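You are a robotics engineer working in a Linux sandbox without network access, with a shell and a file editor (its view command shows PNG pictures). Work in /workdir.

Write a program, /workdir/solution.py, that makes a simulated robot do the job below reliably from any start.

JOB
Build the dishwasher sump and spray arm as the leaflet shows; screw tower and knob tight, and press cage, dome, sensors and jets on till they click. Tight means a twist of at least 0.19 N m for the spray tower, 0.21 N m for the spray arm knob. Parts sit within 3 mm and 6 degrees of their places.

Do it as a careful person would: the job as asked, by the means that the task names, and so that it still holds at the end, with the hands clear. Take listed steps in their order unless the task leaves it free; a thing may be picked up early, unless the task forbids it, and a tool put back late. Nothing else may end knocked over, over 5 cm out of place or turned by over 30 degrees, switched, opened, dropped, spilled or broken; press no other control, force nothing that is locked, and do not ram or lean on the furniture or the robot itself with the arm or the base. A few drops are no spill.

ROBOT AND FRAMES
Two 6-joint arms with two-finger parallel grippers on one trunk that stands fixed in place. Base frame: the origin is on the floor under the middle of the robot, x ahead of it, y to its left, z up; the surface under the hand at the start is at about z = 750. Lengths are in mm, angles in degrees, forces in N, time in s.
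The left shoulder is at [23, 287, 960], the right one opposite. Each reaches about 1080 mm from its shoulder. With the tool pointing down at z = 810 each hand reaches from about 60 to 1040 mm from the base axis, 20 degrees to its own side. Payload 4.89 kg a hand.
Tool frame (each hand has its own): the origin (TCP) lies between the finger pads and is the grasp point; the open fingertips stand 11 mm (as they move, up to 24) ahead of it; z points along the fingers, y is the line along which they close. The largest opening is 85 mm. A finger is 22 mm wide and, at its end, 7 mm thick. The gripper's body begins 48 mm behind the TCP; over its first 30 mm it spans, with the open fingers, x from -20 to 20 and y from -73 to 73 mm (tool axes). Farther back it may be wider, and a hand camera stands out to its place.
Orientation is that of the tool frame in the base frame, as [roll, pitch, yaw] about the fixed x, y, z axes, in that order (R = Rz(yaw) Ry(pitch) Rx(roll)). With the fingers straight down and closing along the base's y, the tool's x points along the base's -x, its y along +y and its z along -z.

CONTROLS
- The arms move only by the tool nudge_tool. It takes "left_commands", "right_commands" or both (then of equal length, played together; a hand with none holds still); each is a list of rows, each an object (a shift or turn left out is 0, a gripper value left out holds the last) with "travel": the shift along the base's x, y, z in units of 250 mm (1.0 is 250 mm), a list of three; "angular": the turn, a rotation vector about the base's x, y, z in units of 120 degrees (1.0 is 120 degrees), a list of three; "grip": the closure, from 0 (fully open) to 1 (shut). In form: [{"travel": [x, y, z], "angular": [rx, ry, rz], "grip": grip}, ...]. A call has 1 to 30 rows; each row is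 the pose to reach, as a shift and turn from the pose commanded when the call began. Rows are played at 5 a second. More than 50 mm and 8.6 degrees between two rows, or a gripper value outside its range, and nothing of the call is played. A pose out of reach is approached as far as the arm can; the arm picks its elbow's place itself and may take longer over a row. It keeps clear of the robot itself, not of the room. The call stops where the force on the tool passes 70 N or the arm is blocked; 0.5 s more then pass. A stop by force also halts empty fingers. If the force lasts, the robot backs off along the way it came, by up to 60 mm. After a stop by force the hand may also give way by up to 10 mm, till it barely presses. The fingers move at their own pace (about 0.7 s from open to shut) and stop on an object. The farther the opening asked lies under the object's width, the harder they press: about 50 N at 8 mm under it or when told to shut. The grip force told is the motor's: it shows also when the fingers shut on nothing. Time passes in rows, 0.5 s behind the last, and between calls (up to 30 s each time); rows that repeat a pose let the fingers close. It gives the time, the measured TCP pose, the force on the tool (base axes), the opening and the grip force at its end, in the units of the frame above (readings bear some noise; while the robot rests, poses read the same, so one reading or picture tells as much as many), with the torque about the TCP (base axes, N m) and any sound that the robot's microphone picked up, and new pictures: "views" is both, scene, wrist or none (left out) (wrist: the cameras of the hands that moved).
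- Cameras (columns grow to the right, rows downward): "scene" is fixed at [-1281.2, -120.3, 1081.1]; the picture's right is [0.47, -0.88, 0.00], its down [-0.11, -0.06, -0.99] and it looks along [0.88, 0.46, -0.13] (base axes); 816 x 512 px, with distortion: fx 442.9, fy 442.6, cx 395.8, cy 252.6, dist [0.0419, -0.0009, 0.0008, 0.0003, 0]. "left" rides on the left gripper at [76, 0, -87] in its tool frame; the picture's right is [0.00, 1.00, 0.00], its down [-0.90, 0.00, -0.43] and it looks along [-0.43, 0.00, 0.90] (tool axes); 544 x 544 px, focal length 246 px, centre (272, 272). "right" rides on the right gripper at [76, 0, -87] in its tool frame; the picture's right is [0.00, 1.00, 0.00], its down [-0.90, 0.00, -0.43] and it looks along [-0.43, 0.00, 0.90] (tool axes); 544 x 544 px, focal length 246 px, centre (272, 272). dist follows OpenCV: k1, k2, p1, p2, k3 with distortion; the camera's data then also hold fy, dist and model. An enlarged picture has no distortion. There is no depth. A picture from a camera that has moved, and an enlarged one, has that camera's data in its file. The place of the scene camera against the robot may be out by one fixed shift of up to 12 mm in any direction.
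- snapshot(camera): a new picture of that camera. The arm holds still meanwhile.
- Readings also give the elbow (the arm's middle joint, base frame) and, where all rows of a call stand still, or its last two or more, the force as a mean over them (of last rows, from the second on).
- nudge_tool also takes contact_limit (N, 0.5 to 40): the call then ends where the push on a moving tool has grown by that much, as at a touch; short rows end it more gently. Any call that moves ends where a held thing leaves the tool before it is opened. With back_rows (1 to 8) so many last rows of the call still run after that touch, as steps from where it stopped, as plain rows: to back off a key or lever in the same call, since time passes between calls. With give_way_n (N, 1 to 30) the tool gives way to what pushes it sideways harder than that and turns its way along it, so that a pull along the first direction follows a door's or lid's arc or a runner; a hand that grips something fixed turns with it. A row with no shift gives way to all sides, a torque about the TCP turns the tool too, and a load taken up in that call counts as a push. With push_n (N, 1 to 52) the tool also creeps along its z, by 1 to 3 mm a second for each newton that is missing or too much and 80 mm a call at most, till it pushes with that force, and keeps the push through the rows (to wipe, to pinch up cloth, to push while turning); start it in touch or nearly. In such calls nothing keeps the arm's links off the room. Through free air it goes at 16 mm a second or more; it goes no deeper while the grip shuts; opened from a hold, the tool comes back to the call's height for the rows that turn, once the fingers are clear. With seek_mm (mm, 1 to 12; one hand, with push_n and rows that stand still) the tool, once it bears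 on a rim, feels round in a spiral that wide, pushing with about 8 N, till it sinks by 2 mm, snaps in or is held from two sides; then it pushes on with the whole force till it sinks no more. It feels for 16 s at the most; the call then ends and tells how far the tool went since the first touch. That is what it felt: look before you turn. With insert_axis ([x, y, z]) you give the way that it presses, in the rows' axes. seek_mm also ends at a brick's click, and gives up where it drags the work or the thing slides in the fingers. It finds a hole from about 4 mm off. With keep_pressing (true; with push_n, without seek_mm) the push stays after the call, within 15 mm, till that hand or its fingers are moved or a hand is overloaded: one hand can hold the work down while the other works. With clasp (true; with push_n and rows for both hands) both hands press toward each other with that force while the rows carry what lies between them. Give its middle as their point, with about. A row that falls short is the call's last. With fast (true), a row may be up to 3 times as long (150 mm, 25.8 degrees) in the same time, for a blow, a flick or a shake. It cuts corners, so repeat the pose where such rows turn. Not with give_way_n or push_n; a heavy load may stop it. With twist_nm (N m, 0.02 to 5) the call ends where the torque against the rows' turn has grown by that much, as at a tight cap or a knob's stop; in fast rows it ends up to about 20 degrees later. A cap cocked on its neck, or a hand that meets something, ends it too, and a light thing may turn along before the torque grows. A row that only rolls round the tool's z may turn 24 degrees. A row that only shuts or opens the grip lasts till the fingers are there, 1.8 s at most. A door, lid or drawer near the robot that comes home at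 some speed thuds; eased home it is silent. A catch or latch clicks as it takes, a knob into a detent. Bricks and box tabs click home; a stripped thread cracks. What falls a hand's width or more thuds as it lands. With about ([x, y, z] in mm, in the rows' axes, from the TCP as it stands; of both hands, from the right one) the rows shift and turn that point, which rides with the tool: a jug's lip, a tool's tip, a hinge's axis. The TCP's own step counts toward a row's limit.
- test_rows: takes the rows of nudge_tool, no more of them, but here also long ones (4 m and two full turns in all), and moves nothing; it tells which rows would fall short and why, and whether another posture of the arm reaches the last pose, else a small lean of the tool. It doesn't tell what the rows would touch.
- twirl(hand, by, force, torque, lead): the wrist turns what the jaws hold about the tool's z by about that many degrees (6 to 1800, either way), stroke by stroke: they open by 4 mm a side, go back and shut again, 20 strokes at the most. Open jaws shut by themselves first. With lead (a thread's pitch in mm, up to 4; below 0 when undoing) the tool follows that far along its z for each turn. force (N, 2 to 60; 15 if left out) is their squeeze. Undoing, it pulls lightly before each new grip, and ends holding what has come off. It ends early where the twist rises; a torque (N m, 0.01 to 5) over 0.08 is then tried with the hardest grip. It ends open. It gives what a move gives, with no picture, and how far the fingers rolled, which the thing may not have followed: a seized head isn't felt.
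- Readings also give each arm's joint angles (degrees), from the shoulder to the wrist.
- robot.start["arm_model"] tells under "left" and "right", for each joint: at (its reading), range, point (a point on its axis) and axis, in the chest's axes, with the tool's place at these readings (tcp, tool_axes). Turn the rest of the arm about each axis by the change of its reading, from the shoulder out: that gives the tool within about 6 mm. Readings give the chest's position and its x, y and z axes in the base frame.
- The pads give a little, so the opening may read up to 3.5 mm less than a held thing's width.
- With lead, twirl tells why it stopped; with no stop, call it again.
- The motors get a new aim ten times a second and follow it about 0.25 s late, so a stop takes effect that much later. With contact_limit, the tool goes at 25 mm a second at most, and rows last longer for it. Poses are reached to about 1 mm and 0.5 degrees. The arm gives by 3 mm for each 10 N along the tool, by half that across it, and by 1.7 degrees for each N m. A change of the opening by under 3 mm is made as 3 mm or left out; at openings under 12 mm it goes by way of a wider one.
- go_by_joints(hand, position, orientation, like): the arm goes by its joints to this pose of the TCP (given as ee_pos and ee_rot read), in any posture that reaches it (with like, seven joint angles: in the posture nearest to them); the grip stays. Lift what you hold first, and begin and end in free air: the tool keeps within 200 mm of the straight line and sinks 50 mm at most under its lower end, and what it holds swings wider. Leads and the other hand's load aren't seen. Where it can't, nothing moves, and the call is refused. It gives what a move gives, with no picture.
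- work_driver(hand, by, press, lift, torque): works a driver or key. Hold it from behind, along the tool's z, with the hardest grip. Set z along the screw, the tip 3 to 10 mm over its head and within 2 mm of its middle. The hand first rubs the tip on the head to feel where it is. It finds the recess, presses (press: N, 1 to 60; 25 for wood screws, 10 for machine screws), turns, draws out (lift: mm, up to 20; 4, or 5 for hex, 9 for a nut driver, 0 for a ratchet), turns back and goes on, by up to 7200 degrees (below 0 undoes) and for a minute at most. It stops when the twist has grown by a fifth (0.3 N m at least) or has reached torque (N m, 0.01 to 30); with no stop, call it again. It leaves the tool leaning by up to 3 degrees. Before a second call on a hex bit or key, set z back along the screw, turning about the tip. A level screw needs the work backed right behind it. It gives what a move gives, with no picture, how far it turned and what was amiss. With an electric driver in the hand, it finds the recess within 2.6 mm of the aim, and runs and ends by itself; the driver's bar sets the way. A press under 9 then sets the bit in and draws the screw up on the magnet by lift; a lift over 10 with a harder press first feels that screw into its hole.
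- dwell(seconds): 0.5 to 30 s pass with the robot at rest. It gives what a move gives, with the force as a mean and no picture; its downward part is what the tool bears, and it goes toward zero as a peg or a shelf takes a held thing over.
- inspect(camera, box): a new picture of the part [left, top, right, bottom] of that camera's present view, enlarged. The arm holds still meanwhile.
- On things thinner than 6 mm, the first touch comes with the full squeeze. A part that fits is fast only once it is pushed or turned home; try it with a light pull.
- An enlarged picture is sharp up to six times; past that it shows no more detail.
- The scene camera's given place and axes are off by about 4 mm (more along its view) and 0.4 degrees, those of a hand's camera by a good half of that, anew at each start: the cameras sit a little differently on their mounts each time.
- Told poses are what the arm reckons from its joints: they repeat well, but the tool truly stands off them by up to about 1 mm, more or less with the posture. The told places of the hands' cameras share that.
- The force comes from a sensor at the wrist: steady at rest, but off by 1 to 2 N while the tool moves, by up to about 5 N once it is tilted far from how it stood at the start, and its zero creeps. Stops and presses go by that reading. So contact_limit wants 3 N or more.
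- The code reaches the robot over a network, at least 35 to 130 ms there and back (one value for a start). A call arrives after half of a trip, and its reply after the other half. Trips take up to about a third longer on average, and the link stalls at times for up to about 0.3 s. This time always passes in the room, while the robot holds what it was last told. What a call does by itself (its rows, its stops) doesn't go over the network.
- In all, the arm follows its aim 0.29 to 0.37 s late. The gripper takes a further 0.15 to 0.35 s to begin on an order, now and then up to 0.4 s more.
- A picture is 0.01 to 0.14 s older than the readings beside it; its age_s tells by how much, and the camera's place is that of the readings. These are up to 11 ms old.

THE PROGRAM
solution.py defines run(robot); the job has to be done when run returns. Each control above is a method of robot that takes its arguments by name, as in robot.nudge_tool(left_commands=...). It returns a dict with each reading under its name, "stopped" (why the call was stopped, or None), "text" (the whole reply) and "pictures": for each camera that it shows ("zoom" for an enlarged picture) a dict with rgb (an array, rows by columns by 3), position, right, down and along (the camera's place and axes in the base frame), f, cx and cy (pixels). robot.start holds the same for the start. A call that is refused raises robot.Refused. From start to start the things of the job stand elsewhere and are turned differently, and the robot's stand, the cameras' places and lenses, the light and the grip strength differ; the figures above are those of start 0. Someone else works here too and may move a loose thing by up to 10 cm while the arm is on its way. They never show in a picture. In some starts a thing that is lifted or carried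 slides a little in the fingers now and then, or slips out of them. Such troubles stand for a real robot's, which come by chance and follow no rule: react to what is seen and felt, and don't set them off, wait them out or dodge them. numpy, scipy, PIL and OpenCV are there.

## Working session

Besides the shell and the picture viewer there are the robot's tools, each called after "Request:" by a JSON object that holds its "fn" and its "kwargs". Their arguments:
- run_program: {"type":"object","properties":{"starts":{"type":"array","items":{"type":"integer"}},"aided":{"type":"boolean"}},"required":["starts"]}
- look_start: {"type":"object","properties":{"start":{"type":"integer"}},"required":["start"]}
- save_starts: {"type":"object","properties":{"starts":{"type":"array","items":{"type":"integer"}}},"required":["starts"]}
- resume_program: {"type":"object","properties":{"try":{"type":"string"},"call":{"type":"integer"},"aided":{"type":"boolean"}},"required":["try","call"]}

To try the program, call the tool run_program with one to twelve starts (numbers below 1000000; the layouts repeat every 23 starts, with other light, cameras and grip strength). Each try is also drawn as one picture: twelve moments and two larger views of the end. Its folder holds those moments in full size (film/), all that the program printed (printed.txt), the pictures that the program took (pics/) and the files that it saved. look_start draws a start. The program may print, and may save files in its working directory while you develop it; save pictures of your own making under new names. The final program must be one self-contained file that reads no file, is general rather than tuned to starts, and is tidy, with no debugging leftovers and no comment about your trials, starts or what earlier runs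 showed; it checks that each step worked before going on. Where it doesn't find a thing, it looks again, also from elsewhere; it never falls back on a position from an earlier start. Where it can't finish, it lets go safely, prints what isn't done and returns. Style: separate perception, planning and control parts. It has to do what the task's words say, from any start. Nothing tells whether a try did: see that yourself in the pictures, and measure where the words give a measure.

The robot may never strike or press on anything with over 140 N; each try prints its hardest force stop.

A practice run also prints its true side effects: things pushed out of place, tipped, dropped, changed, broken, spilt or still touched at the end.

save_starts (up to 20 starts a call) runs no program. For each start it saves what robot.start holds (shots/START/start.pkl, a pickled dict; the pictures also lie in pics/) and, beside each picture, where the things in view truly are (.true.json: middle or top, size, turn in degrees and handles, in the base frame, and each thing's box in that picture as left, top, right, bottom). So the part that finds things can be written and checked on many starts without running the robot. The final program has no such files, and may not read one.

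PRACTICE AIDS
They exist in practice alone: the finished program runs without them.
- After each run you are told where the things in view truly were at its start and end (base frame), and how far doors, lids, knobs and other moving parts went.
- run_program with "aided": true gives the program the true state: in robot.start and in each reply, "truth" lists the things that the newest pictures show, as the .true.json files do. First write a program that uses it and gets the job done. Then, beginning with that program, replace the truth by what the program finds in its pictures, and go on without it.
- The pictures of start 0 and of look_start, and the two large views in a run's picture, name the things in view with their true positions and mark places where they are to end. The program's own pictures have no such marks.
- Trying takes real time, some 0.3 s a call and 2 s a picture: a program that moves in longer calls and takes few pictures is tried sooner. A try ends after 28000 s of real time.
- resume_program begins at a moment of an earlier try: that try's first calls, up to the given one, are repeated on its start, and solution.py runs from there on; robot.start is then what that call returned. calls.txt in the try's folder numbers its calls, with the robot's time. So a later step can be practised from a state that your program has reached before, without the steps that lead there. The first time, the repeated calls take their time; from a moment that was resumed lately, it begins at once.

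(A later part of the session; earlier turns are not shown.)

```bash
cd /workdir; wc -l src/*.py; cat build.py
```

```text
  278 src/a_geometry.py
  161 src/b_models.py
  402 src/c_perception.py
   89 src/d_planning.py
   75 src/e_control.py
 1005 total
import sys,glob
files=sorted(glob.glob('/workdir/src/[a-z]_*.py'))+sys.argv[1:]
out=[]
for f in files:
    t=''.join(l for l in open(f) if '# DEV' not in l).strip('\n')
    out.append(t)
open('/workdir/solution.py','w').write('\n\n\n'.join(out)+'\n')
```

```bash
cd /workdir; cat src/a_geometry.py
```

```text
"""Builds the dishwasher sump and spray arm, step by step as the leaflet shows.

The file has five parts: geometry, models of the things, perception (hand cameras only),
planning (grips, viewpoints, clearance) and control, followed by the job itself.
Lengths are in mm, angles in degrees, forces in N; poses are 4 x 4 matrices.
"""
import itertools
import math
from dataclasses import dataclass

import cv2
import numpy as np
from scipy.spatial.transform import Rotation

# ======================================================================================
# Geometry
# ======================================================================================

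X, Y, Z = np.eye(3)


def unit(vectors):
    vectors = np.asarray(vectors, float)
    return vectors / np.maximum(np.linalg.norm(vectors, axis=-1, keepdims=True), 1e-9)


def shift(*offset):
    pose = np.eye(4)
    pose[:3, 3] = np.hstack(offset)
    return pose


def turn(vector, about=None):
    """Pose that turns by a rotation vector, about the origin or a given point."""
    pose = np.eye(4)
    pose[:3, :3] = cv2.Rodrigues(np.radians(np.asarray(vector, float)))[0]
    if about is not None:
        pose[:3, 3] = about - pose[:3, :3] @ about
    return pose


def inverse(pose):
    return np.linalg.inv(pose)


def carry(pose, points):
    return np.asarray(points, float) @ pose[:3, :3].T + pose[:3, 3]


def origin(pose):
    return pose[:3, 3].copy()


def rotation_vector(pose):
    return Rotation.from_matrix(pose[:3, :3]).as_rotvec(degrees=True)


def heading(pose):
    """Direction of a pose's x axis, seen from above."""
    return math.degrees(math.atan2(pose[1, 0], pose[0, 0]))


def tilt(pose):
    """Angle between a pose's z axis and the vertical."""
    return math.degrees(math.acos(np.clip(pose[2, 2], -1, 1)))


def wrap(angle, period=360):
    return (angle + period / 2) % period - period / 2


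def swing(start, end):
    """Rotation vector of the shortest turn from one direction to another."""
    axis = np.cross(start, end)
    if np.linalg.norm(axis) < 1e-9:
        axis = np.cross(start, X if abs(start[0]) < 0.9 else Y)
    return unit(axis) * math.degrees(math.acos(np.clip(np.dot(start, end), -1, 1)))


def level(pose):
    """The same pose with its z axis swung to the vertical."""
    return turn(swing(pose[:3, 2], Z), origin(pose)) @ pose


def ring(count, start=0.0):
    """Level unit vectors, evenly spread over a full turn."""
    angles = np.radians(start) + np.arange(count) * 2 * math.pi / count
    return np.stack([np.cos(angles), np.sin(angles), np.zeros(count)], axis=1)


def line(start, end, step):
    """Points along a line, the ends left out, and the line's direction at each."""
    count = max(1, round(np.linalg.norm(end - start) / step))
    points = start + (np.arange(count)[:, None] + 0.5) / count * (end - start)
    return points, np.tile(unit(end - start), (count, 1))


def circle(centre, radius, step):
    """Points of a level circle and its tangents."""
    spokes = ring(int(np.clip(2 * math.pi * radius / step, 12, 160)))
    return centre + radius * spokes, np.cross(Z, spokes)


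def stacked(pairs):
    """Joins a list of (points, directions)."""
    return tuple(np.vstack(column) for column in zip(*pairs))


class Lathe:
    """Solid of revolution about a vertical axis.

    The outline lists (radius, height) from the foot up. A bore (radius, from, to) is hollow.
    """

    def __init__(self, colour, outline, at=(0, 0), bore=None):
        self.colour, self.bore = colour, bore
        self.radii, self.heights = np.array(outline, float).T
        self.foot = np.array([*at, 0.0])
        self.centre = self.foot + Z * (self.heights[0] + self.heights[-1]) / 2
        self.reach = math.hypot(self.radii.max(), np.ptp(self.heights) / 2)

    def contains(self, points, skin):
        radius = np.hypot(points[..., 0] - self.foot[0], points[..., 1] - self.foot[1])
        height = points[..., 2]
        inside = (radius < np.interp(height, self.heights, self.radii) - skin) \
            & (height > self.heights[0] + skin) & (height < self.heights[-1] - skin)
        if self.bore:
            width, low, high = self.bore
            inside &= (radius > width + skin) | (height < low - skin) | (height > high + skin)
        return inside

    def edges(self, eye, step):
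        """Creases, and the outline as seen from the eye: points and tangents."""
        corners = list(zip(self.radii, self.heights))
        rims = [corner for corner in corners if corner[0] > 0]
        if self.bore:
            rims += [(self.bore[0], height) for height in self.bore[1:]]
        found = [circle(self.foot + Z * height, radius, step) for radius, height in rims]
        sight = eye - self.foot
        distance, bearing = math.hypot(*sight[:2]) + 1e-6, math.atan2(sight[1], sight[0])
        for (r0, z0), (r1, z1) in zip(corners, corners[1:]):
            if z1 - z0 < 2:
                continue
            cosine = (r0 + (r1 - r0) / (z1 - z0) * (sight[2] - z0)) / distance
            for side in (-1, 1) if abs(cosine) < 0.98 else ():
                angle = bearing + side * math.acos(cosine)
                spoke = np.array([math.cos(angle), math.sin(angle), 0])
                found.append(line(self.foot + r0 * spoke + z0 * Z, self.foot + r1 * spoke + z1 * Z, step))
        return stacked(found)

    def surface(self, step):
        """Points spread over the outside, and the normals there."""
        bore, low, high = self.bore or (0, math.inf, -math.inf)
        corners = [(bore if low <= self.heights[0] else 0, self.heights[0]),
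                   *zip(self.radii, self.heights),
                   (bore if high >= self.heights[-1] else 0, self.heights[-1])]
        found = []
        for start, end in zip(np.array(corners), np.array(corners[1:])):
            if np.linalg.norm(end - start) < 0.1:
                continue
            for (radius, height), (outward, upward) in zip(*line(start, end, step)):
                spokes = ring(max(3, round(2 * math.pi * radius / step)), 7 * height)
                found.append((self.foot + radius * spokes + height * Z, upward * spokes - outward * Z))
        return stacked(found)


class Prism:
    """Upright prism over a convex outline, with round holes (x, y, radius) through it."""

    def __init__(self, colour, outline, low, high, holes=()):
        self.colour, self.low, self.high, self.holes = colour, low, high, holes
        outline = cv2.convexHull(np.array(outline, np.float32), clockwise=False)[:, 0].astype(float)
        self.corners = np.column_stack([outline, np.zeros(len(outline))])
        self.sides = list(zip(self.corners, np.roll(self.corners, -1, axis=0)))
        self.normals = np.array([unit(np.cross(end - start, Z)) for start, end in self.sides])
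        self.offsets = (self.normals * self.corners).sum(axis=1)
        self.centre = (self.corners.min(axis=0) + self.corners.max(axis=0) + Z * (low + high)) / 2
        self.reach = np.linalg.norm(self.corners + Z * low - self.centre, axis=1).max()

    def covers(self, points, skin):
        inside = (points @ self.normals.T < self.offsets - skin).all(axis=-1)
        for x, y, radius in self.holes:
            inside &= np.hypot(points[..., 0] - x, points[..., 1] - y) > radius + skin
        return inside

    def contains(self, points, skin):
        return self.covers(points, skin) & (points[..., 2] > self.low + skin) & (points[..., 2] < self.high - skin)

    def edges(self, eye, step):
        found = []
        for height in (self.low, self.high):
            found += [line(start + Z * height, end + Z * height, step) for start, end in self.sides]
            found += [circle(np.array([x, y, height]), radius, step) for x, y, radius in self.holes]
        if len(self.corners) == 4:
            found += [line(corner + Z * self.low, corner + Z * self.high, step) for corner in self.corners]
        return stacked(found)

    def surface(self, step):
        low, high = self.corners.min(axis=0), self.corners.max(axis=0)
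        xs, ys, zs = (line(a * X, b * X, step)[0][:, 0]
                      for a, b in zip((*low[:2], self.low), (*high[:2], self.high)))
        face = np.array([(x, y, 0) for x in xs for y in ys])
        face = face[self.covers(face, 0)]
        found = [(face + Z * height, np.tile(Z * side, (len(face), 1)))
                 for height, side in ((self.low, -1), (self.high, 1))]
        for (start, end), normal in zip(self.sides, self.normals):
            for height in zs:
                points = line(start + Z * height, end + Z * height, step)[0]
                found.append((points, np.tile(normal, (len(points), 1))))
        return stacked(found)


def block(colour, xs, ys, zs):
    return Prism(colour, list(itertools.product(xs, ys)), *zs)


class Shape:
    """Solids that make up one rigid thing; its origin lies under the middle of its foot."""

    def __init__(self, *solids, step=2.0):
        self.solids, self.step = solids, step
        faces = [solid.surface(step) for solid in solids]
        points, normals = stacked(faces)
        colours = np.repeat([solid.colour for solid in solids], [len(face[0]) for face in faces])
        outer = ~self.contains(points + 0.3 * normals, 0)
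        self.points, self.normals, self.colours = points[outer], normals[outer], colours[outer]
        self.colour = max(sorted(set(self.colours)), key=list(self.colours).count)
        self.height = self.points[:, 2].max()
        self.radius = np.hypot(*self.points[:, :2].T).max()
        self.wide = self.radius > 45
        self.middle = Z * self.height / 2
        self.reach = np.linalg.norm(self.points - self.middle, axis=1).max()
        foot = np.hypot(*self.points[self.points[:, 2] < 0.3, :2].T).max(initial=0)
        self.tipping = math.degrees(math.atan2(min(foot, 40), self.points[:, 2].mean()))

    def contains(self, points, skin):
        return np.any([solid.contains(points, skin) for solid in self.solids], axis=0)

    def edges(self, eye):
        points, tangents = stacked([solid.edges(eye, self.step * 0.75) for solid in self.solids])
        outer = ~self.contains(points, 0.2)
        return points[outer], tangents[outer]

    def hides(self, points, eye):
        """Which of the points lie behind the shape, seen from the eye."""
        hidden = np.zeros(len(points), bool)
        rays = unit(eye - points)
        for solid in self.solids:
            offset = solid.centre - points
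            along = (offset * rays).sum(axis=1)
            chord = solid.reach ** 2 - (offset ** 2).sum(axis=1) + along ** 2
            chord = np.sqrt(np.maximum(chord, 0))
            near, far = np.maximum(along - chord, 0.5), along + chord
            open_rays = np.nonzero((far > near) & ~hidden)[0]
            fractions = np.linspace(0, 1, int(np.clip(2 * solid.reach, 16, 48))) ** 1.6
            depths = near[open_rays, None] + (far - near)[open_rays, None] * fractions
            probes = points[open_rays, None] + depths[..., None] * rays[open_rays, None]
            hidden[open_rays] = solid.contains(probes, 0.15).any(axis=1)
        return hidden


@dataclass(eq=False)
class Body:
    """A shape at a pose in the base frame."""
    shape: Shape
    pose: np.ndarray

    @property
    def middle(self):
        return carry(self.pose, self.shape.middle)

    @property
    def points(self):
        return carry(self.pose, self.shape.points)

    def hides(self, points, eye):
        local = inverse(self.pose)
        return self.shape.hides(carry(local, points), carry(local, eye))
```

```bash
cd /workdir; cat src/b_models.py
```

```text
from a_geometry import *  # DEV
# ======================================================================================
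# Models of the things and of the hand
# ======================================================================================

WELL, BOSS, FLOAT_PIN, BALL_CUP = (0, -56), (0, 22), (-70, -22), (-68, 40)
HEAT_PORT, TURBIDITY_PORT = (72, -20), (68, 40)
NIPPLES = (-175, -95, 95, 175)

# Colours against the housing's grey: log red/green, log blue/green, their spread, range of log brightness.
PALETTE = {
    "black": (0.03, -0.04, 0.14, -2.5, -0.75), "blue": (-0.39, 0.5, 0.2, -1.0, 0.1),
    "brass": (0.3, -0.85, 0.2, -1.2, 0.1), "brown": (0.42, -0.22, 0.1, -1.3, -0.3),
    "cream": (0.07, -0.2, 0.08, -0.3, 0.6), "gold": (0.27, -0.87, 0.17, -1.0, 0.1),
    "green": (-0.5, -0.44, 0.17, -1.2, 0.0), "grey": (-0.01, 0.0, 0.08, -0.8, 0.15),
    "mesh": (0.05, -0.07, 0.13, -1.2, -0.05), "orange": (0.65, -0.72, 0.17, -0.9, 0.1),
    "red": (1.15, -0.13, 0.25, -1.3, -0.2), "steel": (0.03, -0.03, 0.15, -1.0, 0.6),
    "teal": (-0.62, 0.02, 0.18, -1.3, -0.1), "white": (0.04, -0.04, 0.1, -0.1, 0.8),
    "wood": (0.29, -0.43, 0.1, -1.0, 0.1), "yellow": (0.14, -0.92, 0.18, -0.7, 0.3)}

HOUSING = Shape(
    Lathe("grey", [(108, 30), (108, 42), (107.2, 43)], bore=(103.8, 35, 43)),
    Lathe("grey", [(27.5, 35), (27.5, 52.3), (26.8, 53)], WELL, (24.5, 35, 53)),
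    Lathe("grey", [(22, 35), (22, 56), (21, 57)], BOSS, (18.6, 49, 57)),
    Lathe("grey", [(3, 49), (3, 64.5), (1.6, 66)], BOSS),
    Lathe("grey", [(14.1, 35), (14.1, 47)], TURBIDITY_PORT, (10.9, 35, 47)),
    Lathe("grey", [(9.55, 35), (9.55, 47)], HEAT_PORT, (6.4, 35, 47)),
    Lathe("grey", [(16, 35), (16, 41), (13, 41), (13, 48), (12, 49)], BALL_CUP, (10, 43, 49)),
    Lathe("grey", [(18.5, 35), (18.5, 39), (15.5, 39), (15.5, 45), (14.7, 46)], FLOAT_PIN),
    Lathe("grey", [(4, 46), (4, 66.6), (2.6, 68)], FLOAT_PIN),
    step=3.0)

FLOAT = Shape(Lathe("yellow", [(13, 0), (13, 19), (12, 20)], bore=(4.5, 0, 20)))
BALL = Shape(Lathe("red", [(9.5 * math.sin(a), 9.5 - 9.5 * math.cos(a)) for a in np.linspace(0, math.pi, 9)]))
DOME = Shape(Lathe("green", [(18.5, 0), (18.5, 31.5), (16.7, 34), (0, 35)], bore=(16, 0, 31)))
CAGE = Shape(Lathe("white", [(16, 0), (16, 24), (15.2, 25)], bore=(13.4, 0, 22)))
HEAT_SENSOR = Shape(
    Lathe("brass", [(5, 0), (6, 1), (6, 4.8)]),
    Lathe("black", [(6, 4.8), (6, 6.6)]),
    Lathe("brass", [(6, 6.6), (6, 10)]),
    Lathe("brown", [(9, 10), (9, 23), (8, 24)]),
    *(block("steel", (x - 0.4, x + 0.4), (-2.4, 2.4), (24, 29)) for x in (-3, 3)),
    step=1.5)
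TURBIDITY_SENSOR = Shape(
    Lathe("brass", [(9.5, 0), (10.5, 1), (10.5, 10)]),
    Lathe("black", [(14, 10), (14, 23), (13, 24)]),
    block("white", (-7, 7), (-4.5, 4.5), (24, 31)))
SCREEN = Shape(
    Prism("mesh", np.vstack([42 * ring(40) - 37 * Y, 37.5 * ring(40) + 41 * Y])[:, :2], 0, 1.5,
          holes=((0, -37, 28), (0, 41, 22.6))),
    block("black", (-20, 20), (-1, 5), (1.5, 14)),
    step=3.0)
DIVERTER = Shape(
    Prism("cream", 18 * ring(36)[:, :2], 0, 3, holes=((12, 0, 4), (0, 0, 3.5))),
    Lathe("cream", [(7, 3), (7, 20), (6, 21)], bore=(3.5, 3, 21)))
TOWER = Shape(
    Lathe("black", [(27.5, 0), (27.5, 17), (26.7, 18), (19, 18), (19, 21.5), (15, 25), (15, 43), (14, 44),
                    (8, 44), (8, 77.3), (6.3, 79)], bore=(22.5, 0, 12)),
    step=2.5)
FINE_FILTER = Shape(Lathe("mesh", [(24, 0), (24, 34)], bore=(21.3, 2, 34)), step=2.5)
COARSE_FILTER = Shape(
    Lathe("teal", [(19.3, 0), (20.5, 1.2), (20.5, 30), (27, 30), (27, 34), (26.2, 35)]),
    block("teal", (-20, 20), (-4, 4), (35, 49)),
    step=2.5)
BEARING_RING = Shape(Lathe("gold", [(15, 0), (15, 7.4), (14.4, 8)], bore=(8.7, 0, 8)), step=1.5)
SPRAY_ARM = Shape(
    Lathe("grey", [(22, 0), (22, 17), (21, 18)], bore=(8.6, 0, 18)),
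    *(Prism("grey", [(side * x, half * y) for x, y in ((14, 19), (70, 19), (196, 13), (206, 9), (210, 2))
                     for half in (-1, 1)], 3, 14) for side in (-1, 1)),
    *(Lathe("grey", [(4.5, 14), (4.5, 19.8), (3.3, 21)], (x, 0), (2, 20.9, 21)) for x in NIPPLES),
    step=2.5)
KNOB = Shape(Lathe("white", [(16, 0), (16, 14.7), (14.7, 16)], bore=(8.2, 0, 11)))
ORANGE_JET, BLUE_JET = (Shape(Lathe(colour, [(8.5, 0), (8.5, 11.5), (4.5, 15)], bore=(4.7, 0, 9)), step=1.5)
                        for colour in ("orange", "blue"))

TRAY_SIZE, TRAY_FLOOR, TRAY_RIM = np.array([250.0, 238.0]), 8.0, 13.0
TRAY = Shape(
    block("wood", (-122, 122), (-116, 116), (0, TRAY_FLOOR)),
    *(block("wood", (side * 122, side * 125), (-119, 119), (0, TRAY_RIM)) for side in (-1, 1)),
    *(block("wood", (-122, 122), (side * 116, side * 119), (0, TRAY_RIM)) for side in (-1, 1)),
    step=4.0)
HOLDERS = {"left": (Shape(Lathe("wood", [(12.5, 0), (12.5, 4)], bore=(10, 0, 4))), (-92, -78)),
           "right": (Shape(Lathe("wood", [(10, 0), (10, 6)], bore=(7, 0, 6))), (0, -82))}
LEAFLET = Shape(block("white", (-260, 260), (0, 4), (0, 300)), step=8.0)

# The bench, in the housing's frame: x to the right, y toward the leaflet.
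TABLE_HEIGHT = 750
SIDES = {"left": -1, "right": 1}
TRAY_OFFSET, BENCH_WIDTH, BENCH_FRONT, BENCH_BACK = 260, 430, -190, 210
LEAFLET_LEAN, WALL_GAP = 30, 29


@dataclass(frozen=True)
class Hold:
    """Where the pads may bear on a part: its width there, and from which height to which."""
    width: float
    low: float
    high: float
    closing: float = None       # the direction to close along, unless the part is round there
    at: tuple = (0, 0)


@dataclass(frozen=True, eq=False)
class Kind:
    """A kind of part: how it is held and how it is fitted."""
    name: str
    shape: Shape
    holds: tuple
    place: tuple                # of its foot when it is home
    entry: float                # how high over that place it first meets its guide
    rest: float = 0             # how high over that place it rests till it is pressed or screwed
    fit: str = "loose"          # or "push", "click", "screw" or "jet"
    period: float = 0           # the turn after which it looks the same; 0 if it is round
    press: tuple = None         # height of the face to press on, the fingers' opening and direction of closing
    pitch: float = 0
    top: float = None           # length from end to end, if that is not the shape's height


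KINDS = {kind.name: kind for kind in (
    Kind("float", FLOAT, (Hold(26, 1, 19),), (*FLOAT_PIN, 46), 22),
    Kind("ball", BALL, (Hold(19, 7.5, 11.5),), (*BALL_CUP, 43), 6),
    Kind("dome", DOME, (Hold(37, 2, 31),), (*FLOAT_PIN, 39.2), 29, 2.5, "click", press=(35, 0, None)),
    Kind("cage", CAGE, (Hold(32, 2, 24),), (*BALL_CUP, 41.8), 21, 2.5, "click", press=(25, 0, None)),
    Kind("heat sensor", HEAT_SENSOR, (Hold(18, 10.5, 23),), (*HEAT_PORT, 37.3), 10, 1.5, "click",
         period=180, press=(24, 7, 90), top=24),
    Kind("turbidity sensor", TURBIDITY_SENSOR, (Hold(28, 10.5, 23),), (*TURBIDITY_PORT, 37.3), 10, 2.5, "click",
         period=180, press=(31, 0, None)),
    Kind("screen", SCREEN, (Hold(40, 2, 14, 0, (0, 2)),), (0, -19, 35.5), 22, period=360),
    Kind("diverter disc", DIVERTER, (Hold(14, 4, 20),), (*BOSS, 49.3), 17, period=360),
    Kind("tower", TOWER, (Hold(30, 25.5, 43),), (*BOSS, 49), 22, 7, "screw", pitch=2.4),
    Kind("fine filter", FINE_FILTER, (Hold(48, 2, 34),), (*WELL, 36), 17, 9, "push", press=(34, 38, None)),
    Kind("coarse filter", COARSE_FILTER, (Hold(8, 36, 49, 90), Hold(41, 2, 28)), (*WELL, 40), 30, period=180),
    Kind("bearing ring", BEARING_RING, (Hold(30, 0, 7.4),), (*BOSS, 93), 35),
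    Kind("spray arm", SPRAY_ARM, (Hold(44, 0, 17, 90),), (*BOSS, 101), 27, period=180),
    Kind("knob", KNOB, (Hold(32, 5, 14.7),), (*BOSS, 119), 9, 8, "screw", pitch=2),
    Kind("orange jet", ORANGE_JET, (Hold(17, 0, 11.5),), (175, 0, 14), 7, 1, "jet"),
    Kind("blue jet", BLUE_JET, (Hold(17, 0, 11.5),), (95, 0, 14), 7, 1, "jet"))}

FULL_OPENING = 85.0
FINGERS_DOWN = turn(Y * 180)


def fingertip(opening):
    """How far the fingertips stand ahead of the tool's origin."""
    return math.sqrt(57.15 ** 2 - (opening / 2 - 5.4) ** 2) - 32.4


def hand_boxes(opening):
    """The hand as boxes in the tool frame: rows of (x, y, z) ranges. The first two are the pads."""
    gap, tip = opening / 2, fingertip(opening)
    finger = [((-11, 11), (gap, gap + 7), (tip - 37, tip)),
              ((-11, 11), (gap + 7, gap + 14), (tip - 45, tip - 6)),
              ((-19, 19), (gap, min(gap + 40, 76)), (-48, tip - 42))]
    boxes = [(xs, sorted(side * y for y in ys), zs) for xs, ys, zs in finger for side in (-1, 1)]
    boxes += [((-20, 20), (-75, 75), (-98, -48)), ((-38, 38), (-38, 38), (-240, -98)),
              ((-55, -37), (-18, 18), (-122, -82)), ((37, 98), (-15, 15), (-125, -80))]
    return np.array(boxes, float)


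def corners_of(boxes):
    return np.array([list(itertools.product(*box)) for box in boxes])
```

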